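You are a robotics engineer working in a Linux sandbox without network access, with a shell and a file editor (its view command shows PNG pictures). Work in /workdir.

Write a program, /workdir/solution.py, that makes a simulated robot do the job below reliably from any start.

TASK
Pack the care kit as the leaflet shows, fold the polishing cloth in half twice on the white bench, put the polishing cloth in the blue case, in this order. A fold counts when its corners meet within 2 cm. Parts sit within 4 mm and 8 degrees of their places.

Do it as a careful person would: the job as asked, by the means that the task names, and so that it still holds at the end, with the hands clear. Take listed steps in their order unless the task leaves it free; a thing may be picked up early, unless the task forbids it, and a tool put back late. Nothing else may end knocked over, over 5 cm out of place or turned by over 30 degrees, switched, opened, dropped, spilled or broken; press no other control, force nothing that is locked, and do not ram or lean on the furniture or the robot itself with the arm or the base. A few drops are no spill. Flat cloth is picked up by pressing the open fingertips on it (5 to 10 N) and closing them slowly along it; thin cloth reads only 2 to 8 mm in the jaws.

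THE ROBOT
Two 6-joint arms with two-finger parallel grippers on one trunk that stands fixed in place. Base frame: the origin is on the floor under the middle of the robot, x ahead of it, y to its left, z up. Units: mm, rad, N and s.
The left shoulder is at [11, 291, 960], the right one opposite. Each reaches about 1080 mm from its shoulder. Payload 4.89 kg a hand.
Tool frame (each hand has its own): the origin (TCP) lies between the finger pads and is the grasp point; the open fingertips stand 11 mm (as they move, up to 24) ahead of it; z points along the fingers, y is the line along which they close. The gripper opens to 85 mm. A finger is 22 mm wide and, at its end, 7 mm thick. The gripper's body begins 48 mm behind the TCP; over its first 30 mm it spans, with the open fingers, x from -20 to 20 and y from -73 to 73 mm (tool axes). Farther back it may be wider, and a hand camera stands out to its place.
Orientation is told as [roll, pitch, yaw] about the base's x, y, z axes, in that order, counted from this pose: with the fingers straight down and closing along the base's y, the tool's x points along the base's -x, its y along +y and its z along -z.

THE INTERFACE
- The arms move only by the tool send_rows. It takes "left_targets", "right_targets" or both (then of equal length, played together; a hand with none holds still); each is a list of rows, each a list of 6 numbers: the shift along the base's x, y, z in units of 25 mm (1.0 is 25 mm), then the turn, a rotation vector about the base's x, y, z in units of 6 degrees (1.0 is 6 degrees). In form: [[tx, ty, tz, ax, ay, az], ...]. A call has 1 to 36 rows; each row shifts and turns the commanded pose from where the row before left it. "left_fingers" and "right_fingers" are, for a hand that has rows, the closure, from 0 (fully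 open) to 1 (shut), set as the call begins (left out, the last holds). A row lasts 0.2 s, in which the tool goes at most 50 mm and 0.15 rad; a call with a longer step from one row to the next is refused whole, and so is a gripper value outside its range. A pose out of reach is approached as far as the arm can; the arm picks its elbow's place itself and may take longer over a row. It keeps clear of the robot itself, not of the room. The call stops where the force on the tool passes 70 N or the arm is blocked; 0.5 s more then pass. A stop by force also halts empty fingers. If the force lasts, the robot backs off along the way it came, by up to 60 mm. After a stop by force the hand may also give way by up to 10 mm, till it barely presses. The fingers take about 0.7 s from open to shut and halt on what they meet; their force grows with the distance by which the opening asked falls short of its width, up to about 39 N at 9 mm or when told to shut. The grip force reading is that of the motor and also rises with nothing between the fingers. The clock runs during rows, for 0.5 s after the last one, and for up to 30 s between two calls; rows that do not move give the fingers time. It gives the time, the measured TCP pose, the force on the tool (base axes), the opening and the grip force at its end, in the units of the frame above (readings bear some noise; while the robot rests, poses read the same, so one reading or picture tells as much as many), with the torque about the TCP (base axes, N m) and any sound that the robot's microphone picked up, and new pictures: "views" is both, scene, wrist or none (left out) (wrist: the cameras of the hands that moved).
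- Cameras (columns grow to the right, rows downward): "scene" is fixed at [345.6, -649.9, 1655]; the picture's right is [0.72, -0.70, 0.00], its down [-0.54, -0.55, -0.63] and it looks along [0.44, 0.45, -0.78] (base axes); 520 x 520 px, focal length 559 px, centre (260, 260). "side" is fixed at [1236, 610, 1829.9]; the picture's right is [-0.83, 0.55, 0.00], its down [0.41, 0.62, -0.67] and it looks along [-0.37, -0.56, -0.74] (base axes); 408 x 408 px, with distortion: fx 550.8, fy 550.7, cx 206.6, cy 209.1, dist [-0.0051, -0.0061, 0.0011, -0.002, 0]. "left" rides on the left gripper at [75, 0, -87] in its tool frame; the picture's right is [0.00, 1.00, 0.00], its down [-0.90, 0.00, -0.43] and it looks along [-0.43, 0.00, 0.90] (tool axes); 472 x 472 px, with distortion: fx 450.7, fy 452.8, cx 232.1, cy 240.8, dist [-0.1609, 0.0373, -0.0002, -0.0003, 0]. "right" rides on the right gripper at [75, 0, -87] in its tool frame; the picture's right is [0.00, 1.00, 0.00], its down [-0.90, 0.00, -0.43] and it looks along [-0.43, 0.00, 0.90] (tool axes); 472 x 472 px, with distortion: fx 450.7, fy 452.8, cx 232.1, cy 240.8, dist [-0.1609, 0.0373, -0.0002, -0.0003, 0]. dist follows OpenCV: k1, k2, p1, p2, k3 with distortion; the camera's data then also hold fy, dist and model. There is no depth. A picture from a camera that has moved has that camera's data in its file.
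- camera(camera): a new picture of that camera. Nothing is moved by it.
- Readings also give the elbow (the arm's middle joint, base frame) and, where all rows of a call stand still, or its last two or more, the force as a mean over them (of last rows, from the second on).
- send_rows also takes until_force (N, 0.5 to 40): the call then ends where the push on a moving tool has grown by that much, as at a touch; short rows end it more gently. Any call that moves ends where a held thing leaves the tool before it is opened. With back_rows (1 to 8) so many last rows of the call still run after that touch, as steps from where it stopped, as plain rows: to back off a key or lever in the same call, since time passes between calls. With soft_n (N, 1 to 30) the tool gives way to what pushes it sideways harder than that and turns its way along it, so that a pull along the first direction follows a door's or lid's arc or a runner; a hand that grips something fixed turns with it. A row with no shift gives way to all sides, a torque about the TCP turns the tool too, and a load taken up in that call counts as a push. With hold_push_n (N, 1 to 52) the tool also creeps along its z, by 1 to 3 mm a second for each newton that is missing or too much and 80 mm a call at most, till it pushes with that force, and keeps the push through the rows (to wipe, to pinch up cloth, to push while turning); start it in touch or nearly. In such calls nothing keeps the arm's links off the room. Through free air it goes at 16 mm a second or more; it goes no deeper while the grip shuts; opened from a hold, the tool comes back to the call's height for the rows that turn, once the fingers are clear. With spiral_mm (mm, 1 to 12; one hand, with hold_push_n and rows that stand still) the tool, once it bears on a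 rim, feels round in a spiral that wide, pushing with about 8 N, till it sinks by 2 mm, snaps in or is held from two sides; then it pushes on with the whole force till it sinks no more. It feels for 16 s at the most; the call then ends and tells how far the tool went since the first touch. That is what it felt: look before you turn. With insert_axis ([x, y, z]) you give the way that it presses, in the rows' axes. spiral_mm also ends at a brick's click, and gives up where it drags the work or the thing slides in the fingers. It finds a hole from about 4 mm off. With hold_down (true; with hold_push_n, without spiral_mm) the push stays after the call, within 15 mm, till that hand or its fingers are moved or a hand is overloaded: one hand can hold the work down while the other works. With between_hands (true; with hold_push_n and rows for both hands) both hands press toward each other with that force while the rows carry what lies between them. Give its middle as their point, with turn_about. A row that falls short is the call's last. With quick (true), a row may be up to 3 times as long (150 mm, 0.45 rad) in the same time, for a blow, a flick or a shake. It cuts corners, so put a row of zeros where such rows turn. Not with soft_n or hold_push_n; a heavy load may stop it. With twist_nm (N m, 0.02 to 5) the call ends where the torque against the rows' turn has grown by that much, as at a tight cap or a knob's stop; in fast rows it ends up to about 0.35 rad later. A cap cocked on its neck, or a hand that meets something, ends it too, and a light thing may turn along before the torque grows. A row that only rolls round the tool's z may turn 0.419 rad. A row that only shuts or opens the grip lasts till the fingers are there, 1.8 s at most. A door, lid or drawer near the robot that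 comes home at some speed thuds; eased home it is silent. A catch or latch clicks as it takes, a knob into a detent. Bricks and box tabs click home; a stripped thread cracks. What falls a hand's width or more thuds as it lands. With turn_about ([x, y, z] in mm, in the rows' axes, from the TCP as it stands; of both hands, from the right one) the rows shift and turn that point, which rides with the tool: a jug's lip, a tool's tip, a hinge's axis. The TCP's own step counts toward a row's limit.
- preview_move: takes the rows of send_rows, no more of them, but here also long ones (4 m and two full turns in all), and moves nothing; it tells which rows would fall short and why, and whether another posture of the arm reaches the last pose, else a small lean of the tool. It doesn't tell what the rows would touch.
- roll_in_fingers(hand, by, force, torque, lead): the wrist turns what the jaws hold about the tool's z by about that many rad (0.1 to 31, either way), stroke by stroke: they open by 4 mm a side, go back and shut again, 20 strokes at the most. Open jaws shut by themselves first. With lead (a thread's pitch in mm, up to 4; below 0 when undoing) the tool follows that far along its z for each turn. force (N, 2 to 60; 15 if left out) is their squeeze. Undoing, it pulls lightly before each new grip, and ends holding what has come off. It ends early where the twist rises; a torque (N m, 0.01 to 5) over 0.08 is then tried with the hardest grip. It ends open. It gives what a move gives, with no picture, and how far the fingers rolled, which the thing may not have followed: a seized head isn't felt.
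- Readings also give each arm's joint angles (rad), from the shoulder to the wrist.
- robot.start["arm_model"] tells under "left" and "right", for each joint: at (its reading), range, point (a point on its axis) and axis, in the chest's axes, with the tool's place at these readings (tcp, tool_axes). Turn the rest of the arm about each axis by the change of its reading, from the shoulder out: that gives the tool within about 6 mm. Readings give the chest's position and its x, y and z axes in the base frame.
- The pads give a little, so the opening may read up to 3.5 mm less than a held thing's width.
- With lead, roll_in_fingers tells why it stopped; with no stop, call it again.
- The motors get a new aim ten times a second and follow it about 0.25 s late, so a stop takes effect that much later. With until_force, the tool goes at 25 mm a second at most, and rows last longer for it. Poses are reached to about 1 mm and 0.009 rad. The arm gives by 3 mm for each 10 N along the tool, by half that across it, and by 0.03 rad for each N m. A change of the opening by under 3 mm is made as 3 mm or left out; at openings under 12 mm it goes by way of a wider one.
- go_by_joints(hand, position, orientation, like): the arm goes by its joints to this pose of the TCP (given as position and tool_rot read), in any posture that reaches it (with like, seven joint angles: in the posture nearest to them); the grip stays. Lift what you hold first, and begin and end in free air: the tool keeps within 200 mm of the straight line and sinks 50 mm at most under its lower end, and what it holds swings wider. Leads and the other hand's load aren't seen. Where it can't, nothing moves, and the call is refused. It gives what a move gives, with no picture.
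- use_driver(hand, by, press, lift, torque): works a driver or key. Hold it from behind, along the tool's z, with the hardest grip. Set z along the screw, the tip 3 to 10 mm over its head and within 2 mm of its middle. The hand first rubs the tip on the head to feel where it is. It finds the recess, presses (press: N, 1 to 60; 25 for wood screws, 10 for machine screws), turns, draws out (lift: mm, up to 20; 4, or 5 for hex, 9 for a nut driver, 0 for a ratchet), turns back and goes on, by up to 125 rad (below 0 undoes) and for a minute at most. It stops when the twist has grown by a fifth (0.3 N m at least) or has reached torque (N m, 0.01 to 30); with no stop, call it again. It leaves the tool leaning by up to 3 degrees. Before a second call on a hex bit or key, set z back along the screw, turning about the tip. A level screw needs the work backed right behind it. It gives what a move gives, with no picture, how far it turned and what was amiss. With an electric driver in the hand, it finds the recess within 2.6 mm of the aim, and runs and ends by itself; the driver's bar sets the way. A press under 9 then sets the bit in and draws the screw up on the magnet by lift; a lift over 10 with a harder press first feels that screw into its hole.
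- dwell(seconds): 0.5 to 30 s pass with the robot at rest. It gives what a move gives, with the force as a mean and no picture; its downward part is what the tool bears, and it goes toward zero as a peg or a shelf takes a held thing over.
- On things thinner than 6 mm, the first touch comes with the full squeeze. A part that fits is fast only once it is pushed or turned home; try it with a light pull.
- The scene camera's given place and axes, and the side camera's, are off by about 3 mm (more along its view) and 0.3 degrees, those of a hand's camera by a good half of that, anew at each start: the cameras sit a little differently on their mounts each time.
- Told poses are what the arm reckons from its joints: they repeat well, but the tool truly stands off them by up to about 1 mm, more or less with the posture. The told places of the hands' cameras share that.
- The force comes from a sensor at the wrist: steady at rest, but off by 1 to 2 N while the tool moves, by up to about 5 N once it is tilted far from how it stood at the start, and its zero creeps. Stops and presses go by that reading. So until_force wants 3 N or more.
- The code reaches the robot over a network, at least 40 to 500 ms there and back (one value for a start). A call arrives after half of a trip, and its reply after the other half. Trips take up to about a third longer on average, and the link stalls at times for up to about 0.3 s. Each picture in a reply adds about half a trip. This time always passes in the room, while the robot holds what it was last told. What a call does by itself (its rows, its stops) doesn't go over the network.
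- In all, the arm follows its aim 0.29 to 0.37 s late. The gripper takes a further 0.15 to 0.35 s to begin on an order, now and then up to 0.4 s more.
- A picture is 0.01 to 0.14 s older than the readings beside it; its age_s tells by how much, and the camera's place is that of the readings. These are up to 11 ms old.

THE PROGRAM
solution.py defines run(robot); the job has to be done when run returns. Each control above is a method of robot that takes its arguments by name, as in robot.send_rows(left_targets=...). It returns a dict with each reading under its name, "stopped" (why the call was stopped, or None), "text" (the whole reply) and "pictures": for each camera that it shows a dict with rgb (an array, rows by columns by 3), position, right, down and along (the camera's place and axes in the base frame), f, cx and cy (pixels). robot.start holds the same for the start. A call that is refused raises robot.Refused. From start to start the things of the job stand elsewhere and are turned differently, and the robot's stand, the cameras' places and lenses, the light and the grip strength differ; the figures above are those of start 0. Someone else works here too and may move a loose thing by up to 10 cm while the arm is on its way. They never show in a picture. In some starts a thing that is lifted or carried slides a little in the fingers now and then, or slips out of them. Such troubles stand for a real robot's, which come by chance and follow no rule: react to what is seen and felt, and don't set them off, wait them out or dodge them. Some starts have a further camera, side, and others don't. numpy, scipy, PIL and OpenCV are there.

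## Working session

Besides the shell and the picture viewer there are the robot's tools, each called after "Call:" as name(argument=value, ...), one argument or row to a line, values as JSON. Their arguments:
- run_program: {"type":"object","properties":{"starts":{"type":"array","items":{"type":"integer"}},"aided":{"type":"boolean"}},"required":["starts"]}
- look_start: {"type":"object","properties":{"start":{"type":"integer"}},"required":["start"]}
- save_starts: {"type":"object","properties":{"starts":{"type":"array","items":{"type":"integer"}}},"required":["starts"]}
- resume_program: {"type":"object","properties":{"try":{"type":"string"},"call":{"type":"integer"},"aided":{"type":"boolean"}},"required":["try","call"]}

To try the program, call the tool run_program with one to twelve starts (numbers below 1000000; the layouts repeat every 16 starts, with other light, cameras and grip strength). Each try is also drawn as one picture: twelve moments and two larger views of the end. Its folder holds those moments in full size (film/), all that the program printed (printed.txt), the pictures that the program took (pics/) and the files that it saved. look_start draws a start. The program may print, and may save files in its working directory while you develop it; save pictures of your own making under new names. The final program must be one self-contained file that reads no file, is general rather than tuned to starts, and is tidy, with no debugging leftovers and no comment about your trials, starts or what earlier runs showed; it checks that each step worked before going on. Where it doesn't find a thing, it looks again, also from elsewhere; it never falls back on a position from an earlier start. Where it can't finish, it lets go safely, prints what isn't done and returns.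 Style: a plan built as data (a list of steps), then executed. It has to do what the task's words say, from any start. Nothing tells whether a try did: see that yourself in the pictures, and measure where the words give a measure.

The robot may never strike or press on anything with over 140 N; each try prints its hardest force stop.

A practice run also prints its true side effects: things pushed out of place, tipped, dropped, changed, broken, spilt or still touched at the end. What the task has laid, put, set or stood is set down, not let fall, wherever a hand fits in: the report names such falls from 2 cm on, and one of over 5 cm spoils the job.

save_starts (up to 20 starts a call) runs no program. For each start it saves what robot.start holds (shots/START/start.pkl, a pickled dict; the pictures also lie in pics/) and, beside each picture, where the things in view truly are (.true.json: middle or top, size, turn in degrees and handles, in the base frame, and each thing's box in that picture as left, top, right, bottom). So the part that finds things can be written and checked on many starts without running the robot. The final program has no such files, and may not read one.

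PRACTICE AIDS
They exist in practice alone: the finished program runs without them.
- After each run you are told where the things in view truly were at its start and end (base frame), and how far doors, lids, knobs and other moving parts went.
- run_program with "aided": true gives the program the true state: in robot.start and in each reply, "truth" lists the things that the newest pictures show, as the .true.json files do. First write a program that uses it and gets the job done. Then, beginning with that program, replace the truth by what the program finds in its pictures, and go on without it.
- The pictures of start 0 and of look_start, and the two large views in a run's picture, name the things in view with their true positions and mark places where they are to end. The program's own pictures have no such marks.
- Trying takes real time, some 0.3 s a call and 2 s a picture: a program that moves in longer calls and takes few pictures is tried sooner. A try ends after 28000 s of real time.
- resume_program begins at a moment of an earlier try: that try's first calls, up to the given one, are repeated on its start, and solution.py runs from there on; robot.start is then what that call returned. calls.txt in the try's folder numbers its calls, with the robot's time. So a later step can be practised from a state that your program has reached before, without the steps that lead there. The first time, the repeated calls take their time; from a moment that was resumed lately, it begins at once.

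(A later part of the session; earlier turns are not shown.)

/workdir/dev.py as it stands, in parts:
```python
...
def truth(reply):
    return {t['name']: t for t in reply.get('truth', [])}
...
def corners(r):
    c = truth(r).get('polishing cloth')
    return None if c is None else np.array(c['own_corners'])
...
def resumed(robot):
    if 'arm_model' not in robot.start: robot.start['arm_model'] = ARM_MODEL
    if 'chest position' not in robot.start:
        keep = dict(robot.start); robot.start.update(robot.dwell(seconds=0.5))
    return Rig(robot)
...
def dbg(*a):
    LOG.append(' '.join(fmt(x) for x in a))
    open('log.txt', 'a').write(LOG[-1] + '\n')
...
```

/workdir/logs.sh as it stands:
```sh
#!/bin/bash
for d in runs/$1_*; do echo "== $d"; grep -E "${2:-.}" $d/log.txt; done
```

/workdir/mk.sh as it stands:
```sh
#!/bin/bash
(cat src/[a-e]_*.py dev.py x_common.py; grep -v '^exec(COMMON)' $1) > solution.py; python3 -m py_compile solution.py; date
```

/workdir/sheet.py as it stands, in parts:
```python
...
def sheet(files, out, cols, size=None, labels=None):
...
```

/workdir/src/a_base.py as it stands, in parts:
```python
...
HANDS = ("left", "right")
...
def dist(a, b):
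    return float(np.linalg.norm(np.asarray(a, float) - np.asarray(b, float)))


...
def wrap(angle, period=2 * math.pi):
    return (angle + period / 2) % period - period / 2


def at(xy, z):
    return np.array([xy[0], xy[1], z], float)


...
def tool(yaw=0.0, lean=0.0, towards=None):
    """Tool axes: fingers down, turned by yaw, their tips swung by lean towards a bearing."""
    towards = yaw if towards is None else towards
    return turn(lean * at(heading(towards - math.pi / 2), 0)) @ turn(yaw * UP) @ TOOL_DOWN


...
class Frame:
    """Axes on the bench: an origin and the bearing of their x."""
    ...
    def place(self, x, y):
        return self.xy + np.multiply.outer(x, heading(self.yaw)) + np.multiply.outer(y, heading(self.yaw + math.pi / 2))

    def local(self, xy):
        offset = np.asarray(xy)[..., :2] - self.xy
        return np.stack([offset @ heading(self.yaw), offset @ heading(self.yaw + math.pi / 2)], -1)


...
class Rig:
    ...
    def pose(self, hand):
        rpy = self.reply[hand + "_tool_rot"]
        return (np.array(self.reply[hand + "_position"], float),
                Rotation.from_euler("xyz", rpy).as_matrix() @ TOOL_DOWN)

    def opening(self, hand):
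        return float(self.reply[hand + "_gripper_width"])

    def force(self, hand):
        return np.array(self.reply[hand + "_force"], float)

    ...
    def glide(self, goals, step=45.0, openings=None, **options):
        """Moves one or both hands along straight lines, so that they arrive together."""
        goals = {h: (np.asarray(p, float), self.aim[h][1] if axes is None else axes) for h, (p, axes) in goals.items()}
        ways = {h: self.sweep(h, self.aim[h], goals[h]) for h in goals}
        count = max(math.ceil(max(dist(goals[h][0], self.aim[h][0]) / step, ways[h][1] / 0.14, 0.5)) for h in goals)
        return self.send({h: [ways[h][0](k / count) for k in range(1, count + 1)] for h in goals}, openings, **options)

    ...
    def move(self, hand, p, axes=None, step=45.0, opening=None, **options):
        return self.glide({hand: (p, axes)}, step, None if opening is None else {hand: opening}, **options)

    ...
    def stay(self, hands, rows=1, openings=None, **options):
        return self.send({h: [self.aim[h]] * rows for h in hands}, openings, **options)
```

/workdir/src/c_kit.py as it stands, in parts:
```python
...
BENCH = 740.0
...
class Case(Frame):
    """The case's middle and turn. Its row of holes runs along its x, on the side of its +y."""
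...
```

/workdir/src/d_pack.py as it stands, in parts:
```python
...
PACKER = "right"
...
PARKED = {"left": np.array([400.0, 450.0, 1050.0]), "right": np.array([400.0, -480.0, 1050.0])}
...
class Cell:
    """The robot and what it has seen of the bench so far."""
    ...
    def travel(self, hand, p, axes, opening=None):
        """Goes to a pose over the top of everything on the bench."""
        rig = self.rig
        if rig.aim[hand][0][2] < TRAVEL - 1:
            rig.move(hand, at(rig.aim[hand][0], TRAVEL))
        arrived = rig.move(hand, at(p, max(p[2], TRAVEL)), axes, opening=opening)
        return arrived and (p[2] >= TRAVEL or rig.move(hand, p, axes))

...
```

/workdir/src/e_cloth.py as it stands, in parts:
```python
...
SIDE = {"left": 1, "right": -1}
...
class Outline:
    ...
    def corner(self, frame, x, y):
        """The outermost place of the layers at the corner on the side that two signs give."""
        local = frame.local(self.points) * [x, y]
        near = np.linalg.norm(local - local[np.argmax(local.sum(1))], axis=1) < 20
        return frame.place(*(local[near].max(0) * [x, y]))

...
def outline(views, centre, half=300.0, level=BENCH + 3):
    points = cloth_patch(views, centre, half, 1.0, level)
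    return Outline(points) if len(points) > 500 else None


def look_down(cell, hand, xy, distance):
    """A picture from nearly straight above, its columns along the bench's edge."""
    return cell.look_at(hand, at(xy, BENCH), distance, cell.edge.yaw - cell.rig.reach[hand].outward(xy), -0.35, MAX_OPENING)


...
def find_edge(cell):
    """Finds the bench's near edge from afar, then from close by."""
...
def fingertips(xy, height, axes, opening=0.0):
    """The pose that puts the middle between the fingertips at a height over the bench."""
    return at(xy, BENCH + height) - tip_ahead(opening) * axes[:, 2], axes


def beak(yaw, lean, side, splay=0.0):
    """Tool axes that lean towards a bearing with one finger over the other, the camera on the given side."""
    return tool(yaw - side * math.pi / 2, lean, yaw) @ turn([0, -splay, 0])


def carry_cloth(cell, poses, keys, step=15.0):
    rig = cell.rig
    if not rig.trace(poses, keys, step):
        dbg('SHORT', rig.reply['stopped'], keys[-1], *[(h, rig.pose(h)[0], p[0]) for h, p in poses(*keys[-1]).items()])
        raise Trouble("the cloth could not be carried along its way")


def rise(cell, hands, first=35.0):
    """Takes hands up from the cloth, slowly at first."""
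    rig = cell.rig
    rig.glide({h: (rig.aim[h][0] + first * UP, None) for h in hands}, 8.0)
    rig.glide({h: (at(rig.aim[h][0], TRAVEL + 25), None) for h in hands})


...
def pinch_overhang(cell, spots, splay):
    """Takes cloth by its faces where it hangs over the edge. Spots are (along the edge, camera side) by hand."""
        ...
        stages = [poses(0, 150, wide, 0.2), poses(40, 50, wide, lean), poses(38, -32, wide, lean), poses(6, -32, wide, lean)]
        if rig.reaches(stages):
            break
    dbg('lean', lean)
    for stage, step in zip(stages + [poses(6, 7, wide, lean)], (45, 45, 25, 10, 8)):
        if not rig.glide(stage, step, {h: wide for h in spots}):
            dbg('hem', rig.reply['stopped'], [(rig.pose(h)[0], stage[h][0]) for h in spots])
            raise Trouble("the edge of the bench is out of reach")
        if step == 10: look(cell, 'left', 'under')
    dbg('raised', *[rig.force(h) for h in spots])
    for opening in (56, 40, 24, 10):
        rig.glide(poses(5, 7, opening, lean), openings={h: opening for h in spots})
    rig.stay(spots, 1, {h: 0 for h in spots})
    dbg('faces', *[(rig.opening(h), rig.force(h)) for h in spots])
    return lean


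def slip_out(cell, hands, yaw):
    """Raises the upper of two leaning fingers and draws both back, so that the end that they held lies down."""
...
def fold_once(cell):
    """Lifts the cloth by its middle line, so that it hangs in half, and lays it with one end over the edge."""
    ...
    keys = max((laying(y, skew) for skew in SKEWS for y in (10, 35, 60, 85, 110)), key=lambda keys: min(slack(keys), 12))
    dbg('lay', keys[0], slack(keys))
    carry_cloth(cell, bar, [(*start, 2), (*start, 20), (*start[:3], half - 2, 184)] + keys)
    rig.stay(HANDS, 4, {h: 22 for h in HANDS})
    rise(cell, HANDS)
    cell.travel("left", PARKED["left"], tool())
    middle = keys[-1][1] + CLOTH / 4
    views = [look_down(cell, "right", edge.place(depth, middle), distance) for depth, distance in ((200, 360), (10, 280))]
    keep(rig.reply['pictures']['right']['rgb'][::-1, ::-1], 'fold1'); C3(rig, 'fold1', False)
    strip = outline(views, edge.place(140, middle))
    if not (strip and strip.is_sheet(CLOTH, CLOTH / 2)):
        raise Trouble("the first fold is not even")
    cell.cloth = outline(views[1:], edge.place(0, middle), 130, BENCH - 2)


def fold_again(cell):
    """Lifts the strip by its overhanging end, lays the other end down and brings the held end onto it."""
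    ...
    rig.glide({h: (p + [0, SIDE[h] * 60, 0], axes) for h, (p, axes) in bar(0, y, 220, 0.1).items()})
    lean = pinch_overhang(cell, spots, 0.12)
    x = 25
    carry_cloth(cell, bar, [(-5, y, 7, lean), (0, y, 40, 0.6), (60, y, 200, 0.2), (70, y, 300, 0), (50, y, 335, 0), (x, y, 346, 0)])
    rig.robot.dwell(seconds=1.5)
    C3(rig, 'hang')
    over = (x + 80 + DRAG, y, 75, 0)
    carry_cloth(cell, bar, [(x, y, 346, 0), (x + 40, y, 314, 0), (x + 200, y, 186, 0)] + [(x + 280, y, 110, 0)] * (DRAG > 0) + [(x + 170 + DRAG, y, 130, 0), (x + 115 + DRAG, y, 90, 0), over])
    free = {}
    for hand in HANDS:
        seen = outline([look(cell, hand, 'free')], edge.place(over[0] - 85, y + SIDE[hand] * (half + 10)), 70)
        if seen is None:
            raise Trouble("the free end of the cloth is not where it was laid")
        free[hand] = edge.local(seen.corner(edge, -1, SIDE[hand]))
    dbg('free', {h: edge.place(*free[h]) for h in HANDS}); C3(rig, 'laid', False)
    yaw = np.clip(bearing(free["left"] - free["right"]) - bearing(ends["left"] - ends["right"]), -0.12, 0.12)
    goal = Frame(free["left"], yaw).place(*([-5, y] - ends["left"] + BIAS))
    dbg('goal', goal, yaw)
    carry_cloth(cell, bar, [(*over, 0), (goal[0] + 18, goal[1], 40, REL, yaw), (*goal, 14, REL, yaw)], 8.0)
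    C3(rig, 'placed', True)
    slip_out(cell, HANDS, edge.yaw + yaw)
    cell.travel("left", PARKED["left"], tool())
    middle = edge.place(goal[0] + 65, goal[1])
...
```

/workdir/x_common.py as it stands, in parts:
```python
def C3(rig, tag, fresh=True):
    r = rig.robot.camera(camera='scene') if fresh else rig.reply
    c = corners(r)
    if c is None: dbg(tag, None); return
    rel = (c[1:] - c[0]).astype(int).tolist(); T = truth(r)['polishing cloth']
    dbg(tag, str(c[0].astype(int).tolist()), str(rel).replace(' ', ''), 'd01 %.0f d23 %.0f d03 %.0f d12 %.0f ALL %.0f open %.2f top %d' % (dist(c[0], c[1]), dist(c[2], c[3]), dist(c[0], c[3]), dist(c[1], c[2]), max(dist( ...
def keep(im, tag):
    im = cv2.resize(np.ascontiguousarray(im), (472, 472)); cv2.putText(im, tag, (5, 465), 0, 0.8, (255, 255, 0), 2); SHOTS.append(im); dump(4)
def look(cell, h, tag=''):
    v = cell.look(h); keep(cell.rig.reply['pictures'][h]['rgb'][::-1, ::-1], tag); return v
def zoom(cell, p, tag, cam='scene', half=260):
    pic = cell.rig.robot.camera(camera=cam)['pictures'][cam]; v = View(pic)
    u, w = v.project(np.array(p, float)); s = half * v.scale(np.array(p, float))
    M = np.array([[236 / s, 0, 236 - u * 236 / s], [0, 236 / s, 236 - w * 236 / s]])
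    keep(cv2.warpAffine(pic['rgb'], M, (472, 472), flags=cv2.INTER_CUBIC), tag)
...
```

```bash
cd /workdir && cat > e22.py <<'EOF'
def trial(robot):
    resumed(robot); cell = Cell(robot); rig = cell.rig; h = PACKER
    r = robot.camera(camera='scene'); T0 = truth(r); edge = T0['white bench']['top'][0] - 357
    cell.edge = Frame(np.array([edge, 0.0]), 0.0)
    cc = T0['care case']; cell.case = Case(np.array(cc['centre'][:2]), np.radians(cc['yaw']))
    c = C3(rig, 'start'); mid = c[:, :2].mean(0) + [80, -80]
    cell.cloth = outline([look_down(cell, h, mid, 320)], mid, 200)
    DEEP, WIDE, FLIP, LEAN = VAR[int(cc['centre'][0])]; dbg('variant', DEEP, WIDE, FLIP, LEAN)
    frame = cell.cloth.frame(0.0)
    K = cell.cloth.corner(frame, -1, 1); O = cell.cloth.corner(frame, 1, -1)
    a = frame.yaw - math.pi / 4; diag = Frame(K, a); L = dist(K, O) - DEEP; dbg('K', K, L)
    one = lambda x, y, z, yaw, lean=0.0: {h: fingertips((x, y), z, tool(yaw, lean))}
    p = diag.place(DEEP, 0)
    cell.travel(h, *fingertips(p, 40, tool(a), WIDE), WIDE)
    rig.move(h, *fingertips(p, 3, tool(a), WIDE), 10.0)
    rig.stay([h], 4, hold_push_n=7.0); look(cell, h, 'pressed'); dbg('pressed', rig.pose(h)[0], rig.force(h))
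    for w in [*range(WIDE - 10, 12, -10), 0]:
        rig.stay([h], 2 if w else 6, {h: w}, hold_push_n=7.0)
    dbg('shut', rig.opening(h), rig.pose(h)[0], rig.force(h)); look(cell, h, 'got'); C3(rig, 'got', False)
    top_z = L + 95
    lifting = [(*diag.place(DEEP + x, 0), z, a) for x, z in ((0, 2), (0, 20), (15, 60), (100, L - 20), (130, L + 30), (130, top_z))]
    carry_cloth(cell, one, lifting); C3(rig, 'up'); zoom(cell, at(lifting[-1], 930), 'up'); look(cell, h, 'up')
    def laying(D):
        floor = Frame(cell.case.place(0, -31), D); x0 = -(L + DEEP) / 2; yaw = wrap(D if FLIP else D + math.pi); s = 1 if FLIP else -1
        return [(*floor.place(x0 + x, 0), z, yaw, -s * LEAN * t) for x, z, t in
                ((0, top_z, 0), (0, L + 6, 0), (8, L - 18, 0), (48, L - 45, 0.3), (0.56 * L, 0.52 * L, 0.7), (L - 25, 42, 1), (L - 4, 20, 1), (L, 14, 1))]
    slack = lambda keys: min(rig.reach[h].slack(*one(*key)[h]) for key in keys)
    keys = max((laying(cell.case.yaw + math.pi / 4 + k * math.pi / 2) for k in range(4)), key=lambda keys: min(slack(keys), 20) - abs(keys[0][3]))
    dbg('keys', keys[0], slack(keys))
    carry_cloth(cell, one, [(*lifting[-1], 0), keys[0]], 25.0); robot.dwell(seconds=1.0)
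    carry_cloth(cell, one, keys[:5], 12.0); zoom(cell, at(keys[4], 790), 'half')
    carry_cloth(cell, one, keys[4:], 12.0); C3(rig, 'in'); zoom(cell, at(cell.case.xy, 760), 'in')
    for w in (16, 30, 44): rig.stay([h], 2, {h: w})
    rise(cell, [h]); look_down(cell, h, cell.case.place(0, -31), 340)
    keep(rig.reply['pictures']['right']['rgb'][::-1, ::-1], 'case'); C3(rig, 'CASE', False)
VAR = {815: (30, 70, 1, 0.0), 700: (30, 70, 0, 0.0), 771: (24, 60, 1, 0.5), 740: (38, 80, 0, 0.5), 656: (24, 60, 0, 0), 787: (38, 80, 1, 0)}
EOF
./mk.sh e22.py
```

```text
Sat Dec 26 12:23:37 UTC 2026
```

Call:
resume_program(
  try="027_start16",
  call=66,
  aided=true,
)

```text
start 16: the program ran to its end; ended at 204 s after 34 calls; force stops 0; side effects: none; picture: runs/028_start16/film.png
truly, at the start (base frame, mm): care case middle [815.0, -401.0, 752.0], turned -85.0 degrees; glass cleaner bottle middle [970.0, -164.0, 778.0], turned -120.0 degrees; brass gland middle [699.0, -196.0, 759.0], turned -137.0 degrees; grease tub middle [870.0, -186.0, 758.0], turned 66.0 degrees; stopping plug middle [612.0, -363.0, 754.0], turned 4.0 degrees; drying capsule middle [622.0, -228.0, 761.0], turned 98.0 degrees; touch-up paint pot middle [768.0, -155.0, 758.0], turned 46.0 degrees; polishing cloth middle [798.0, 104.0, 741.0], its own corners [[606.0, 265.0, 741.0], [640.0, -77.0, 741.0], [980.0, -50.0, 741.0], [947.0, 291.0, 741.0]], 100% lying open; white bench top [907.0, -50.0, 740.0], turned -90.0 degrees; blue case top [784.0, -404.0, 744.0], turned -85.0 degrees
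truly, at the end (base frame, mm): care case middle [815.0, -401.0, 752.0], turned -85.0 degrees; glass cleaner bottle middle [970.0, -164.0, 778.0], turned -120.0 degrees; brass gland middle [699.0, -196.0, 759.0], turned -137.0 degrees; grease tub middle [870.0, -186.0, 758.0], turned 66.0 degrees; stopping plug middle [612.0, -363.0, 754.0], turned 4.0 degrees; drying capsule middle [622.0, -228.0, 761.0], turned 98.0 degrees; touch-up paint pot middle [768.0, -155.0, 758.0], turned 46.0 degrees; polishing cloth middle [852.0, -462.0, 761.0], its own corners [[830.0, -465.0, 785.0], [842.0, -470.0, 799.0], [840.0, -475.0, 801.0], [840.0, -473.0, 793.0]], 15% lying open; white bench top [907.0, -50.0, 740.0], turned -90.0 degrees; blue case top [784.0, -404.0, 744.0], turned -85.0 degrees
```

Call:
resume_program(
  try="027_start18",
  call=68,
  aided=true,
)

```text
start 18: the program ran to its end; ended at 243 s after 34 calls; force stops 0; side effects: none; picture: runs/029_start18/film.png
truly, at the start (base frame, mm): care case middle [700.0, -385.0, 752.0], turned 85.0 degrees; glass cleaner bottle middle [508.0, -124.0, 778.0], turned -10.0 degrees; brass gland middle [578.0, -185.0, 759.0], turned -127.0 degrees; grease tub middle [732.0, -196.0, 758.0], turned 38.0 degrees; stopping plug middle [501.0, -244.0, 754.0], turned 58.0 degrees; drying capsule middle [671.0, -187.0, 761.0], turned 70.0 degrees; touch-up paint pot middle [767.0, -131.0, 758.0], turned -59.0 degrees; polishing cloth middle [673.0, 155.0, 741.0], its own corners [[532.0, 362.0, 741.0], [471.0, 24.0, 741.0], [806.0, -43.0, 741.0], [867.0, 295.0, 741.0]], 100% lying open; white bench top [807.0, 0.0, 740.0], turned -90.0 degrees; blue case top [731.0, -387.0, 744.0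], turned 85.0 degrees
truly, at the end (base frame, mm): care case middle [700.0, -385.0, 752.0], turned 85.0 degrees; glass cleaner bottle middle [508.0, -124.0, 778.0], turned -10.0 degrees; brass gland middle [578.0, -185.0, 759.0], turned -127.0 degrees; grease tub middle [732.0, -196.0, 758.0], turned 38.0 degrees; stopping plug middle [501.0, -244.0, 754.0], turned 58.0 degrees; drying capsule middle [671.0, -187.0, 761.0], turned 70.0 degrees; touch-up paint pot middle [767.0, -131.0, 758.0], turned -59.0 degrees; polishing cloth middle [738.0, -406.0, 759.0], its own corners [[659.0, -467.0, 750.0], [634.0, -459.0, 759.0], [634.0, -463.0, 752.0], [642.0, -457.0, 754.0]], 18% lying open; white bench top [807.0, 0.0, 740.0], turned -90.0 degrees; blue case top [731.0, -387.0, 744.0], turned 85.0 degrees; leaflet middle [1029.0, -158.0, 873.0], turned -100.0 degrees
```

```bash
cd /workdir; cat > cmp.py <<'EOF'
import sys, cv2, numpy as np, glob
rows=[]
for n in sys.argv[1:]:
    for d in sorted(glob.glob(f'runs/{n}*')):
        im=cv2.imread(d+'/sheet.png')
        if im is None: continue
        t=[im[r:r+472,c:c+472] for r in range(0,im.shape[0],472) for c in range(0,im.shape[1],472)]
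        rows.append([x for x in t if x.any()])
m=max(map(len,rows)); rows=[np.hstack(r+[r[0]*0]*(m-len(r))) for r in rows]
out=np.vstack(rows); f=min(1,1900/out.shape[1],1500/out.shape[0])
cv2.imwrite('v/a.png',cv2.resize(out,None,fx=f,fy=f,interpolation=cv2.INTER_AREA))
EOF
./logs.sh 028; ./logs.sh 029; python3 cmp.py 028 029
```

```text
== runs/028_start16
start [592, 196, 741] [[11,-2,7],[-1,-11,4],[0,-9,2]] d01 13 d23 3 d03 9 d12 15 ALL 15 open 0.26 top 773
variant 30 70 1 0.00
K [590.6 193.4] 216.3
pressed [612.9 173.7 757.4] [0.30 0.30 6.60]
shut 7.50 [612.6 173.1 765.7] [-3.80 -2.80 8.10]
got [595, 188, 743] [[7,1,18],[2,1,19],[6,-2,6]] d01 19 d23 14 d03 9 d12 5 ALL 19 open 0.22 top 775
up [693, 103, 1048] [[7,1,19],[2,1,20],[6,-3,7]] d01 20 d23 14 d03 10 d12 5 ALL 20 open 0.12 top 1076
keys [689.8 -324.5 311.3 -0.70 -0.00] 123.1
in [838, -448, 756] [[7,1,16],[2,2,17],[5,-2,5]] d01 17 d23 13 d03 7 d12 5 ALL 17 open 0.14 top 788
CASE [830, -465, 785] [[12,-5,14],[10,-10,16],[10,-8,8]] d01 19 d23 8 d03 15 d12 6 ALL 21 open 0.15 top 801
== runs/029_start18
start [496, 163, 741] [[2,-1,6],[-5,-7,3],[0,-11,2]] d01 6 d23 6 d03 11 d12 10 ALL 11 open 0.26 top 768
variant 30 70 0 0.00
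K [490.8 161.9] 214.1
pressed [513.8 142.8 757.4] [0.00 -0.10 6.20]
shut 6.30 [514.3 142.8 765.7] [0.30 0.40 6.90]
got [495, 162, 741] [[11,-9,30],[2,-1,19],[8,-10,17]] d01 33 d23 11 d03 21 d12 16 ALL 33 open 0.21 top 775
up [587, 68, 1040] [[15,-2,35],[6,7,23],[12,-2,21]] d01 38 d23 11 d03 24 d12 17 ALL 38 open 0.11 top 1078
keys [824.4 -309.3 309.1 0.70 0.00] 60.8
in [657, -464, 752] [[-10,8,25],[-19,3,17],[-9,7,15]] d01 28 d23 11 d03 19 d12 13 ALL 28 open 0.16 top 789
CASE [659, -467, 750] [[-25,8,9],[-25,4,2],[-17,10,4]] d01 28 d23 10 d03 20 d12 8 ALL 28 open 0.18 top 780
```

View /workdir/v/a.png

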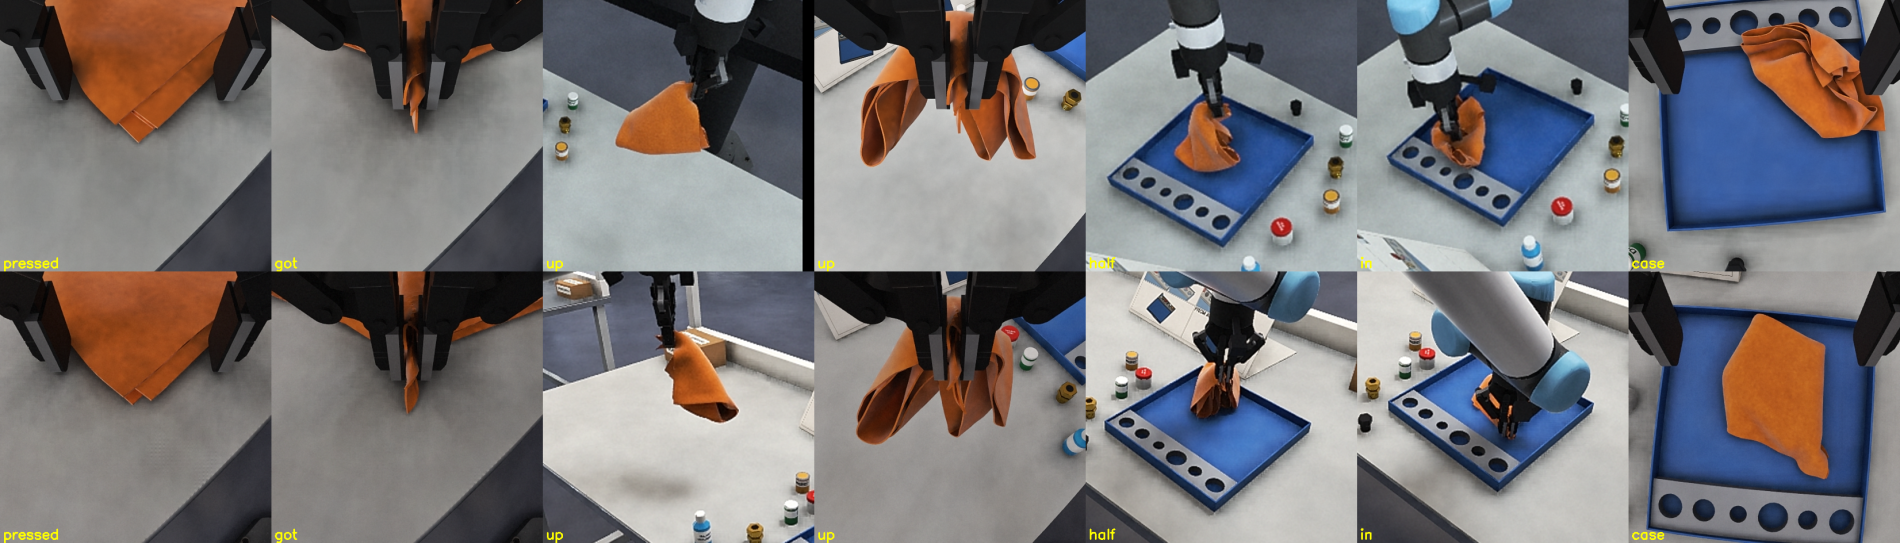

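```bash
cd /workdir && python3 - <<'EOF'
import re
s=open('src/e_cloth.py').read()
old=s[s.index("    x = 25\n"):s.index("    free = {}\n")]
new='''    x = -45
    carry_cloth(cell, bar, [(-5, y, 7, lean), (0, y, 40, 0.6), (60, y, 200, 0.2), (70, y, 300, 0), (50, y, 335, 0), (25, y, 346, 0), (-15, y, 346, 0)])
    rig.robot.dwell(seconds=1.5)
    C3(rig, 'hang')
    over = (x + 80, y, 75, 0)
    carry_cloth(cell, bar, [(-15, y, 346, 0), (-15, y, 332 - DIP, 0), (40, y, 318 - DIP, 0), (x + 200, y, 186, 0), (x + 170, y, 130, 0), (x + 115, y, 90, 0), over])
'''
s=s.replace(old,new)
s=s.replace("seen = outline([look(cell, hand, 'free')], edge.place(over[0] - 85, y + SIDE[hand] * (half + 10)), 70)","seen = outline([cell.look(hand)], edge.place(over[0] - 85, y + SIDE[hand] * (half + 10)), 70, BENCH - 2)")
s=s.replace("        if step == 10: look(cell, 'left', 'under')\n","")
s=s.replace("keep(rig.reply['pictures']['right']['rgb'][::-1, ::-1], 'fold1'); ","")
s=s.replace("dbg('free', {h: edge.place(*free[h]) for h in HANDS})","dbg('free', free)")
open('src/e_cloth.py','w').write(s)
EOF
cat > e23.py <<'EOF'
import os, re
def transfer(cell, u, flip, slack, to_case):
    rig, edge, h = cell.rig, cell.edge, PACKER
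    c = edge.local(corners(rig.robot.camera(camera='scene'))); frame = cell.cloth.frame(edge.yaw)
    ends = [edge.local(cell.cloth.corner(frame, -1, s)) for s in (1, -1)]
    stack = 1 if c[:, 1].mean() > (ends[0][1] + ends[1][1]) / 2 else -1
    mid = (ends[0][1] + ends[1][1]) / 2; off = stack * (88 - u); y = mid + off
    dbg('cycle', u, flip, slack, 'ends', ends, 'corners x', c[:, 0], 'stack', stack)
    side = -1
    lean = pinch_overhang(cell, {h: (y, side)}, 0.0); look(cell, h, 'got')
    def one(x, y, z, yaw, lean):
        return {h: fingertips((x, y), z, beak(yaw, lean, side))}
    L = 158
    up = [(*edge.place(x, y), z, edge.yaw, ln) for x, z, ln in ((-5, 7, lean), (0, 40, 0.6), (50, 120, 0.3), (90, 170, 0.2), (100, 250, 0.15))]
    carry_cloth(cell, one, up); C3(rig, 'up'); zoom(cell, at(up[-1], 910), 'up', half=200)
    def laying(end, D):
        floor = Frame(end, D); yaw = D if flip else D + math.pi; s = 1 if flip else -1; z0 = 4 * to_case
        return [(*floor.place(x - L, 0), z + z0, edge.yaw + wrap(yaw - edge.yaw + 1.5) - 1.5 if not to_case else wrap(yaw + 1.5) - 1.5, ln * s) for x, z, ln in
                ((-8, 250, 0.15 * s), (-8, L + 6, 0.15 * s), (0, L - 12, 0.15 * s), (32 - slack / 2, L - 28, 0), (95 - slack, 82, 0), (130 - slack, 48, -0.3), (L - 8, 24, -0.7), (L, 14, -0.8))]
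    slackof = lambda keys: min(rig.reach[h].slack(*one(*key)[h]) for key in keys)
    if to_case:
        ways = [(laying(Frame(cell.case.place(0, -31), D).place(70, off * (1 if flip else -1)), D), D) for D in (cell.case.yaw, cell.case.yaw + math.pi)]
        keys, D = max(ways, key=lambda w: min(slackof(w[0]), 20) - abs(w[0][0][3]))
    else:
        D = edge.yaw + math.pi; keys = laying(edge.place(-4, y), D)
    dbg('keys', keys[0], slackof(keys))
    rig.glide(one(*keys[0]), 20.0); rig.robot.dwell(seconds=1.0)
    carry_cloth(cell, one, keys[:5], 10.0); zoom(cell, at(keys[4], 790), 'half', half=170)
    carry_cloth(cell, one, keys[4:], 8.0); C3(rig, 'in')
    slip_out(cell, [h], D + math.pi)
    middle = Frame(np.array(keys[-1][:2]), D).place(-65, 0)
    cell.cloth = outline([look_down(cell, h, middle, 320)], middle, 200)
    keep(rig.reply['pictures']['right']['rgb'][::-1, ::-1], f'u{u} f{flip} s{slack}'); c = C3(rig, 'RESULT', False)
    return max(dist(a, b) for a in c for b in c) < 35
def trial(robot):
    global SKEWS, BIAS, REL, OVER, DIP
    resumed(robot); cell = Cell(robot); rig = cell.rig
    rig.glide({h: (PARKED[h], tool()) for h in HANDS})
    r = robot.camera(camera='scene'); T0 = truth(r); edge = T0['white bench']['top'][0] - 357
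    cc = T0['care case']; cell.case = Case(np.array(cc['centre'][:2]), np.radians(cc['yaw']))
    k = {815: 0, 700: 1, 771: 2, 740: 3, 656: 4, 787: 5, 750: 6}[int(cc['centre'][0])]
    m = re.search(r'start(\d+)', os.getcwd()); dbg('cwd', os.getcwd())
    if m and int(m.group(1)) >= 32: k += 7
    DIP, cycles = [(38, [(85, 1, 15), (85, 0, 15), (85, 1, 0)]), (38, [(60, 1, 15), (60, 0, 15), (60, 1, 0)]), (44, [(85, 0, 15), (85, 1, 15), (60, 1, 15)]),
                   (32, [(60, 0, 15), (40, 1, 15), (40, 0, 15)]), (44, [(85, 1, 0), (60, 1, 0), (85, 0, 0)]), (32, [(40, 1, 15), (60, 1, 15), (85, 1, 15)]),
                   (38, [(85, 0, 0), (60, 0, 0), (85, 1, 15)])][k % 7]
    if k >= 7: cycles = cycles[::-1]
    SKEWS = (60, 45, 30, 15, 0); BIAS = np.array([0, -2]); REL = 0.8; OVER = 14; dbg('variant', DIP, cycles)
    find_edge(cell); fold_once(cell); fold_again(cell)
    for n, cycle in enumerate(cycles):
        if not transfer(cell, *cycle, n == 2): break
EOF
./mk.sh e23.py
```

```text
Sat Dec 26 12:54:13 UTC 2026
```

Call:
run_program(
  starts=[16,18,20,22,23,26,28],
  aided=true,
)

```text
start 16: the program ran to its end; ended at 139 s after 65 calls; force stops 0; side effects: none; picture: runs/030_start16/film.png
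truly, at the start (base frame, mm): care case middle [815.0, -401.0, 752.0], turned -85.0 degrees; glass cleaner bottle middle [970.0, -164.0, 778.0], turned -120.0 degrees; brass gland middle [699.0, -196.0, 759.0], turned -137.0 degrees; grease tub middle [870.0, -186.0, 758.0], turned 66.0 degrees; stopping plug middle [612.0, -363.0, 754.0], turned 4.0 degrees; drying capsule middle [622.0, -228.0, 761.0], turned 98.0 degrees; touch-up paint pot middle [768.0, -155.0, 758.0], turned 46.0 degrees; polishing cloth middle [798.0, 104.0, 741.0], its own corners [[606.0, 265.0, 741.0], [640.0, -77.0, 741.0], [980.0, -50.0, 741.0], [947.0, 291.0, 741.0]], 100% lying open; white bench top [907.0, -50.0, 740.0], turned -90.0 degrees; blue case top [784.0, -404.0, 744.0], turned -85.0 degrees
truly, at the end (base frame, mm): care case middle [815.0, -401.0, 752.0], turned -85.0 degrees; glass cleaner bottle middle [970.0, -164.0, 778.0], turned -120.0 degrees; brass gland middle [699.0, -196.0, 759.0], turned -137.0 degrees; grease tub middle [870.0, -186.0, 758.0], turned 66.0 degrees; stopping plug middle [612.0, -363.0, 754.0], turned 4.0 degrees; drying capsule middle [622.0, -228.0, 761.0], turned 98.0 degrees; touch-up paint pot middle [768.0, -155.0, 758.0], turned 46.0 degrees; polishing cloth middle [597.0, 110.0, 739.0], its own corners [[538.0, 192.0, 686.0], [542.0, 197.0, 747.0], [531.0, 194.0, 740.0], [530.0, 182.0, 685.0]], 24% lying open; white bench top [907.0, -50.0, 740.0], turned -90.0 degrees; blue case top [784.0, -404.0, 744.0], turned -85.0 degrees

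start 18: the program ran to its end; ended at 170 s after 66 calls; force stops 0; side effects: none; picture: runs/030_start18/film.png
truly, at the start (base frame, mm): care case middle [700.0, -385.0, 752.0], turned 85.0 degrees; glass cleaner bottle middle [508.0, -124.0, 778.0], turned -10.0 degrees; brass gland middle [578.0, -185.0, 759.0], turned -127.0 degrees; grease tub middle [732.0, -196.0, 758.0], turned 38.0 degrees; stopping plug middle [501.0, -244.0, 754.0], turned 58.0 degrees; drying capsule middle [671.0, -187.0, 761.0], turned 70.0 degrees; touch-up paint pot middle [767.0, -131.0, 758.0], turned -59.0 degrees; polishing cloth middle [673.0, 155.0, 741.0], its own corners [[532.0, 362.0, 741.0], [471.0, 24.0, 741.0], [806.0, -43.0, 741.0], [867.0, 295.0, 741.0]], 100% lying open; white bench top [807.0, 0.0, 740.0], turned -90.0 degrees; blue case top [731.0, -387.0, 744.0], turned 85.0 degrees
truly, at the end (base frame, mm): care case middle [700.0, -385.0, 752.0], turned 85.0 degrees; glass cleaner bottle middle [508.0, -124.0, 778.0], turned -10.0 degrees; brass gland middle [578.0, -185.0, 759.0], turned -127.0 degrees; grease tub middle [732.0, -196.0, 758.0], turned 38.0 degrees; stopping plug middle [501.0, -244.0, 754.0], turned 58.0 degrees; drying capsule middle [671.0, -187.0, 761.0], turned 70.0 degrees; touch-up paint pot middle [767.0, -131.0, 758.0], turned -59.0 degrees; polishing cloth middle [498.0, 83.0, 740.0], its own corners [[436.0, 171.0, 687.0], [440.0, 165.0, 749.0], [430.0, 159.0, 742.0], [432.0, 159.0, 686.0]], 24% lying open; white bench top [807.0, 0.0, 740.0], turned -90.0 degrees; blue case top [731.0, -387.0, 744.0], turned 85.0 degrees

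start 20: the program ran to its end; ended at 163 s after 65 calls; force stops 0; side effects: none; picture: runs/030_start20/film.png
truly, at the start (base frame, mm): care case middle [771.0, -457.0, 752.0], turned -157.0 degrees; glass cleaner bottle middle [796.0, -159.0, 778.0], turned 46.0 degrees; brass gland middle [953.0, -210.0, 759.0], turned -60.0 degrees; grease tub middle [892.0, -194.0, 758.0], turned -55.0 degrees; stopping plug middle [663.0, -172.0, 754.0], turned -176.0 degrees; drying capsule middle [667.0, -226.0, 761.0], turned 141.0 degrees; touch-up paint pot middle [809.0, -236.0, 758.0], turned 78.0 degrees; polishing cloth middle [768.0, 102.0, 741.0], its own corners [[569.0, 254.0, 741.0], [618.0, -86.0, 741.0], [957.0, -44.0, 741.0], [908.0, 296.0, 741.0]], 100% lying open; white bench top [907.0, -50.0, 740.0], turned -90.0 degrees; blue case top [759.0, -429.0, 744.0], turned -157.0 degrees
truly, at the end (base frame, mm): care case middle [771.0, -457.0, 752.0], turned -157.0 degrees; glass cleaner bottle middle [796.0, -159.0, 778.0], turned 46.0 degrees; brass gland middle [953.0, -210.0, 759.0], turned -60.0 degrees; grease tub middle [892.0, -194.0, 758.0], turned -55.0 degrees; stopping plug middle [663.0, -172.0, 754.0], turned -176.0 degrees; drying capsule middle [667.0, -226.0, 761.0], turned 141.0 degrees; touch-up paint pot middle [809.0, -236.0, 758.0], turned 78.0 degrees; polishing cloth middle [595.0, 107.0, 738.0], its own corners [[542.0, 197.0, 678.0], [538.0, 184.0, 750.0], [529.0, 178.0, 738.0], [537.0, 184.0, 676.0]], 23% lying open; white bench top [907.0, -50.0, 740.0], turned -90.0 degrees; blue case top [759.0, -429.0, 744.0], turned -157.0 degrees

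start 22: the program ran to its end; ended at 192 s after 93 calls; force stops 0; side effects: none; picture: runs/030_start22/film.png
truly, at the start (base frame, mm): care case middle [740.0, -456.0, 752.0], turned -23.0 degrees; glass cleaner bottle middle [768.0, -183.0, 778.0], turned 35.0 degrees; brass gland middle [574.0, -163.0, 759.0], turned -7.0 degrees; grease tub middle [964.0, -234.0, 758.0], turned 131.0 degrees; stopping plug middle [858.0, -147.0, 754.0], turned -122.0 degrees; drying capsule middle [864.0, -227.0, 761.0], turned -180.0 degrees; touch-up paint pot middle [685.0, -150.0, 758.0], turned -164.0 degrees; polishing cloth middle [777.0, 79.0, 741.0], its own corners [[591.0, 247.0, 741.0], [612.0, -96.0, 741.0], [953.0, -82.0, 741.0], [933.0, 261.0, 741.0]], 100% lying open; white bench top [907.0, -50.0, 740.0], turned -90.0 degrees; blue case top [728.0, -485.0, 744.0], turned -23.0 degrees
truly, at the end (base frame, mm): care case middle [740.0, -456.0, 752.0], turned -23.0 degrees; glass cleaner bottle middle [768.0, -183.0, 778.0], turned 35.0 degrees; brass gland middle [574.0, -163.0, 759.0], turned -7.0 degrees; grease tub middle [964.0, -234.0, 758.0], turned 131.0 degrees; stopping plug middle [858.0, -147.0, 754.0], turned -122.0 degrees; drying capsule middle [864.0, -227.0, 761.0], turned -180.0 degrees; touch-up paint pot middle [685.0, -150.0, 758.0], turned -164.0 degrees; polishing cloth middle [622.0, 112.0, 754.0], its own corners [[675.0, 180.0, 742.0], [542.0, 183.0, 740.0], [518.0, 167.0, 733.0], [567.0, 133.0, 741.0]], 24% lying open; white bench top [907.0, -50.0, 740.0], turned -90.0 degrees; blue case top [728.0, -485.0, 744.0], turned -23.0 degrees

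start 23: the program ran to its end; ended at 142 s after 66 calls; force stops 0; side effects: none; picture: runs/030_start23/film.png
truly, at the start (base frame, mm): care case middle [656.0, -445.0, 752.0], turned 1.0 degrees; glass cleaner bottle middle [845.0, -246.0, 778.0], turned -112.0 degrees; brass gland middle [688.0, -246.0, 759.0], turned 56.0 degrees; grease tub middle [819.0, -182.0, 758.0], turned -77.0 degrees; stopping plug middle [733.0, -193.0, 754.0], turned 159.0 degrees; drying capsule middle [868.0, -390.0, 761.0], turned 100.0 degrees; touch-up paint pot middle [559.0, -234.0, 758.0], turned 43.0 degrees; polishing cloth middle [650.0, 48.0, 741.0], its own corners [[459.0, 209.0, 741.0], [491.0, -132.0, 741.0], [832.0, -107.0, 741.0], [800.0, 235.0, 741.0]], 100% lying open; white bench top [807.0, -100.0, 740.0], turned -90.0 degrees; blue case top [656.0, -476.0, 744.0], turned 1.0 degrees; leaflet middle [996.0, -98.0, 873.0], turned -93.0 degrees
truly, at the end (base frame, mm): care case middle [656.0, -445.0, 752.0], turned 1.0 degrees; glass cleaner bottle middle [845.0, -246.0, 778.0], turned -112.0 degrees; brass gland middle [688.0, -246.0, 759.0], turned 56.0 degrees; grease tub middle [819.0, -182.0, 758.0], turned -77.0 degrees; stopping plug middle [733.0, -193.0, 754.0], turned 159.0 degrees; drying capsule middle [868.0, -390.0, 761.0], turned 100.0 degrees; touch-up paint pot middle [559.0, -234.0, 758.0], turned 43.0 degrees; polishing cloth middle [494.0, 78.0, 739.0], its own corners [[440.0, 163.0, 682.0], [431.0, 157.0, 742.0], [427.0, 150.0, 730.0], [435.0, 152.0, 681.0]], 23% lying open; white bench top [807.0, -100.0, 740.0], turned -90.0 degrees; blue case top [656.0, -476.0, 744.0], turned 1.0 degrees

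start 26: the program ran to its end; ended at 156 s after 65 calls; force stops 0; side effects: none; picture: runs/030_start26/film.png
truly, at the start (base frame, mm): care case middle [787.0, -443.0, 752.0], turned -58.0 degrees; glass cleaner bottle middle [735.0, -148.0, 778.0], turned 52.0 degrees; brass gland middle [733.0, -204.0, 759.0], turned 12.0 degrees; grease tub middle [856.0, -201.0, 758.0], turned 126.0 degrees; stopping plug middle [604.0, -200.0, 754.0], turned -104.0 degrees; drying capsule middle [579.0, -109.0, 761.0], turned 105.0 degrees; touch-up paint pot middle [790.0, -187.0, 758.0], turned 89.0 degrees; polishing cloth middle [790.0, 59.0, 741.0], its own corners [[604.0, 226.0, 741.0], [626.0, -117.0, 741.0], [967.0, -101.0, 741.0], [945.0, 242.0, 741.0]], 100% lying open; white bench top [907.0, -50.0, 740.0], turned -90.0 degrees; blue case top [760.0, -460.0, 744.0], turned -58.0 degrees
truly, at the end (base frame, mm): care case middle [787.0, -443.0, 752.0], turned -58.0 degrees; glass cleaner bottle middle [735.0, -148.0, 778.0], turned 52.0 degrees; brass gland middle [733.0, -204.0, 759.0], turned 12.0 degrees; grease tub middle [856.0, -201.0, 758.0], turned 126.0 degrees; stopping plug middle [604.0, -200.0, 754.0], turned -104.0 degrees; drying capsule middle [579.0, -109.0, 761.0], turned 105.0 degrees; touch-up paint pot middle [790.0, -187.0, 758.0], turned 89.0 degrees; polishing cloth middle [598.0, 103.0, 740.0], its own corners [[536.0, 191.0, 689.0], [535.0, 181.0, 753.0], [530.0, 175.0, 733.0], [532.0, 177.0, 687.0]], 23% lying open; white bench top [907.0, -50.0, 740.0], turned -90.0 degrees; blue case top [760.0, -460.0, 744.0], turned -58.0 degrees

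start 28: the program ran to its end; ended at 165 s after 65 calls; force stops 0; side effects: none; picture: runs/030_start28/film.png
truly, at the start (base frame, mm): care case middle [750.0, -397.0, 752.0], turned -104.0 degrees; glass cleaner bottle middle [923.0, -197.0, 778.0], turned 86.0 degrees; brass gland middle [664.0, -152.0, 759.0], turned 32.0 degrees; grease tub middle [937.0, -133.0, 758.0], turned 6.0 degrees; stopping plug middle [603.0, -107.0, 754.0], turned -21.0 degrees; drying capsule middle [743.0, -158.0, 761.0], turned -113.0 degrees; touch-up paint pot middle [818.0, -176.0, 758.0], turned 179.0 degrees; polishing cloth middle [759.0, 114.0, 741.0], its own corners [[571.0, 279.0, 741.0], [597.0, -63.0, 741.0], [938.0, -44.0, 741.0], [912.0, 298.0, 741.0]], 100% lying open; white bench top [907.0, -50.0, 740.0], turned -90.0 degrees; blue case top [720.0, -390.0, 744.0], turned -104.0 degrees
truly, at the end (base frame, mm): care case middle [750.0, -397.0, 752.0], turned -104.0 degrees; glass cleaner bottle middle [923.0, -197.0, 778.0], turned 86.0 degrees; brass gland middle [664.0, -152.0, 759.0], turned 32.0 degrees; grease tub middle [937.0, -133.0, 758.0], turned 6.0 degrees; stopping plug middle [603.0, -107.0, 754.0], turned -21.0 degrees; drying capsule middle [743.0, -158.0, 761.0], turned -113.0 degrees; touch-up paint pot middle [818.0, -176.0, 758.0], turned 179.0 degrees; polishing cloth middle [590.0, 107.0, 739.0], its own corners [[534.0, 193.0, 686.0], [533.0, 190.0, 738.0], [533.0, 186.0, 732.0], [531.0, 181.0, 683.0]], 22% lying open; white bench top [907.0, -50.0, 740.0], turned -90.0 degrees; blue case top [720.0, -390.0, 744.0], turned -104.0 degrees
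```

```bash
cd /workdir; ./logs.sh 030 "cwd|variant|^hang|free|laid|goal|FOLD2|cycle|^up|^in|RESULT|TROUBLE|faces" | cut -c1-150; python3 cmp.py 030_start22 030_start16
```

```text
== runs/030_start16
cwd /workdir/runs/030_start16
variant 38 [[85 1 15] [85 0 15] [85 1 0]]
faces [2.80 [0.30 0.80 1.80]] [8.50 [0.60 -1.40 0.30]]
hang [550, 191, 755] [[-15,-1,344],[-16,-3,350],[-10,-7,7]] d01 344 d23 343 d03 14 d12 6 ALL 350 open 0.06 top 1106
free {left:[-8.00 197.5] right:[-9.00 11.5]}
laid [541, 192, 685] [[44,-2,143],[43,-4,150],[-9,-10,0]] d01 150 d23 159 d03 13 d12 7 ALL 159 open 0.23 top 835
goal [9.07 108.9] 0.02
FOLD2 [538, 192, 686] [[4,5,61],[-7,2,54],[-8,-10,-1]] d01 61 d23 56 d03 13 d12 13 ALL 65 open 0.24 top 761
TROUBLE the second fold is not even
== runs/030_start18
cwd /workdir/runs/030_start18
variant 38 [[60 1 15] [60 0 15] [60 1 0]]
faces [2.70 [1.10 0.30 1.80]] [2.70 [0.30 -0.10 0.30]]
hang [444, 167, 755] [[-7,-2,343],[-8,-8,349],[-4,-8,6]] d01 343 d23 343 d03 11 d12 9 ALL 349 open 0.04 top 1110
free {left:[-9.00 168.5] right:[-11.0 -11.5]}
laid [438, 171, 685] [[48,-6,143],[47,-13,149],[-5,-12,1]] d01 151 d23 157 d03 13 d12 9 ALL 157 open 0.23 top 839
goal [9.61 80.7] 0.04
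FOLD2 [436, 171, 687] [[4,-6,62],[-6,-12,55],[-4,-12,-1]] d01 62 d23 56 d03 13 d12 14 ALL 64 open 0.24 top 767
TROUBLE the second fold is not even
== runs/030_start20
cwd /workdir/runs/030_start20
variant 44 [[85 0 15] [85 1 15] [60 1 15]]
faces [2.30 [0.40 0.90 3.40]] [2.70 [-1.30 -2.00 0.50]]
hang [542, 193, 753] [[-6,0,344],[-7,-9,352],[-4,-5,9]] d01 344 d23 343 d03 11 d12 12 ALL 352 open 0.04 top 1109
free {left:[-12.0 193.5] right:[-12.0 14.5]}
laid [541, 197, 678] [[45,-5,148],[44,-13,157],[-4,-13,-1]] d01 155 d23 165 d03 14 d12 12 ALL 165 open 0.23 top 839
goal [7.08 105.8] 0.05
FOLD2 [542, 197, 678] [[-4,-13,72],[-13,-19,60],[-5,-13,-2]] d01 73 d23 63 d03 14 d12 16 ALL 74 open 0.23 top 764
TROUBLE the second fold is not even
== runs/030_start22
cwd /workdir/runs/030_start22
variant 32 [[60 0 15] [40 1 15] [40 0 15]]
faces [2.90 [-0.90 -1.00 -1.10]] [2.90 [-1.40 2.20 -1.40]]
hang [538, 185, 752] [[-4,7,344],[-5,3,352],[-4,-3,9]] d01 344 d23 343 d03 10 d12 9 ALL 352 open 0.04 top 1112
free {left:[-10.0 192.5] right:[-10.0 9.49]}
laid [537, 190, 687] [[47,1,138],[46,-3,146],[-4,-10,-1]] d01 146 d23 155 d03 11 d12 9 ALL 155 open 0.23 top 841
goal [11.6 104.0] 0.05
FOLD2 [537, 190, 688] [[5,-3,63],[-8,-7,49],[-3,-11,-4]] d01 63 d23 53 d03 12 d12 20 ALL 68 open 0.24 top 762
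cycle 60 0 15 ends [[-19.4 190.0] [-18.4 14.0]] corners x [-12.9 -7.90 -20.9 -15.9] stack 1
faces [6.50 [-1.60 2.60 -0.40]]
up [621, 176, 750] [[32,13,246],[21,4,264],[1,-17,200]] d01 248 d23 70 d03 201 d12 23 ALL 265 open 0.11 top 1014
in [675, 180, 742] [[-137,8,13],[-157,-3,18],[-108,-46,-1]] d01 138 d23 68 d03 117 d12 23 ALL 158 open 0.23 top 789
RESULT [675, 180, 742] [[-133,3,-2],[-157,-13,-9],[-108,-47,-1]] d01 133 d23 60 d03 118 d12 30 ALL 158 open 0.24 top 786
== runs/030_start23
cwd /workdir/runs/030_start23
variant 44 [[85 1 0] [60 1 0] [85 0 0]]
faces [2.40 [1.80 1.90 1.50]] [3.20 [0.90 -0.10 0.80]]
hang [442, 160, 758] [[-8,5,343],[-9,-1,349],[-4,-7,5]] d01 343 d23 344 d03 9 d12 9 ALL 349 open 0.05 top 1113
free {left:[-7.03 163.4] right:[-12.0 -16.6]}
laid [439, 162, 681] [[45,4,150],[45,-2,155],[-4,-10,1]] d01 157 d23 162 d03 11 d12 8 ALL 162 open 0.23 top 842
goal [6.99 73.1] -0.02
FOLD2 [440, 163, 682] [[-9,-6,60],[-13,-13,48],[-5,-11,-1]] d01 61 d23 50 d03 12 d12 14 ALL 61 open 0.23 top 763
TROUBLE the second fold is not even
== runs/030_start26
cwd /workdir/runs/030_start26
variant 32 [[40 1 15] [60 1 15] [85 1 15]]
faces [2.90 [0.40 0.30 2.60]] [2.90 [1.40 1.80 -1.40]]
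hang [546, 186, 754] [[-11,5,344],[-12,-3,350],[-4,-7,7]] d01 344 d23 343 d03 11 d12 10 ALL 350 open 0.04 top 1111
free {left:[-7.00 188.5] right:[-11.0 8.50]}
laid [537, 190, 688] [[48,1,139],[47,-7,145],[-4,-10,1]] d01 147 d23 153 d03 11 d12 10 ALL 153 open 0.22 top 840
goal [11.1 99.6] 0.04
FOLD2 [536, 191, 689] [[-1,-10,64],[-6,-16,44],[-4,-14,-2]] d01 65 d23 46 d03 15 d12 21 ALL 66 open 0.23 top 762
TROUBLE the second fold is not even
== runs/030_start28
cwd /workdir/runs/030_start28
variant 38 [[85 0 0] [60 0 0] [85 1 15]]
faces [2.40 [0.00 -1.00 0.70]] [2.80 [0.00 -0.10 1.20]]
hang [545, 189, 754] [[-8,2,344],[-9,-5,352],[-4,-6,8]] d01 344 d23 344 d03 11 d12 11 ALL 352 open 0.04 top 1111
free {left:[-11.0 191.6] right:[-12.0 13.5]}
laid [537, 193, 685] [[50,-2,142],[49,-9,150],[-4,-11,1]] d01 151 d23 158 d03 12 d12 11 ALL 158 open 0.22 top 840
goal [7.56 103.4] 0.05
FOLD2 [534, 193, 686] [[-1,-3,52],[-1,-7,46],[-3,-12,-3]] d01 52 d23 49 d03 13 d12 7 ALL 56 open 0.22 top 765
TROUBLE the second fold is not even
```

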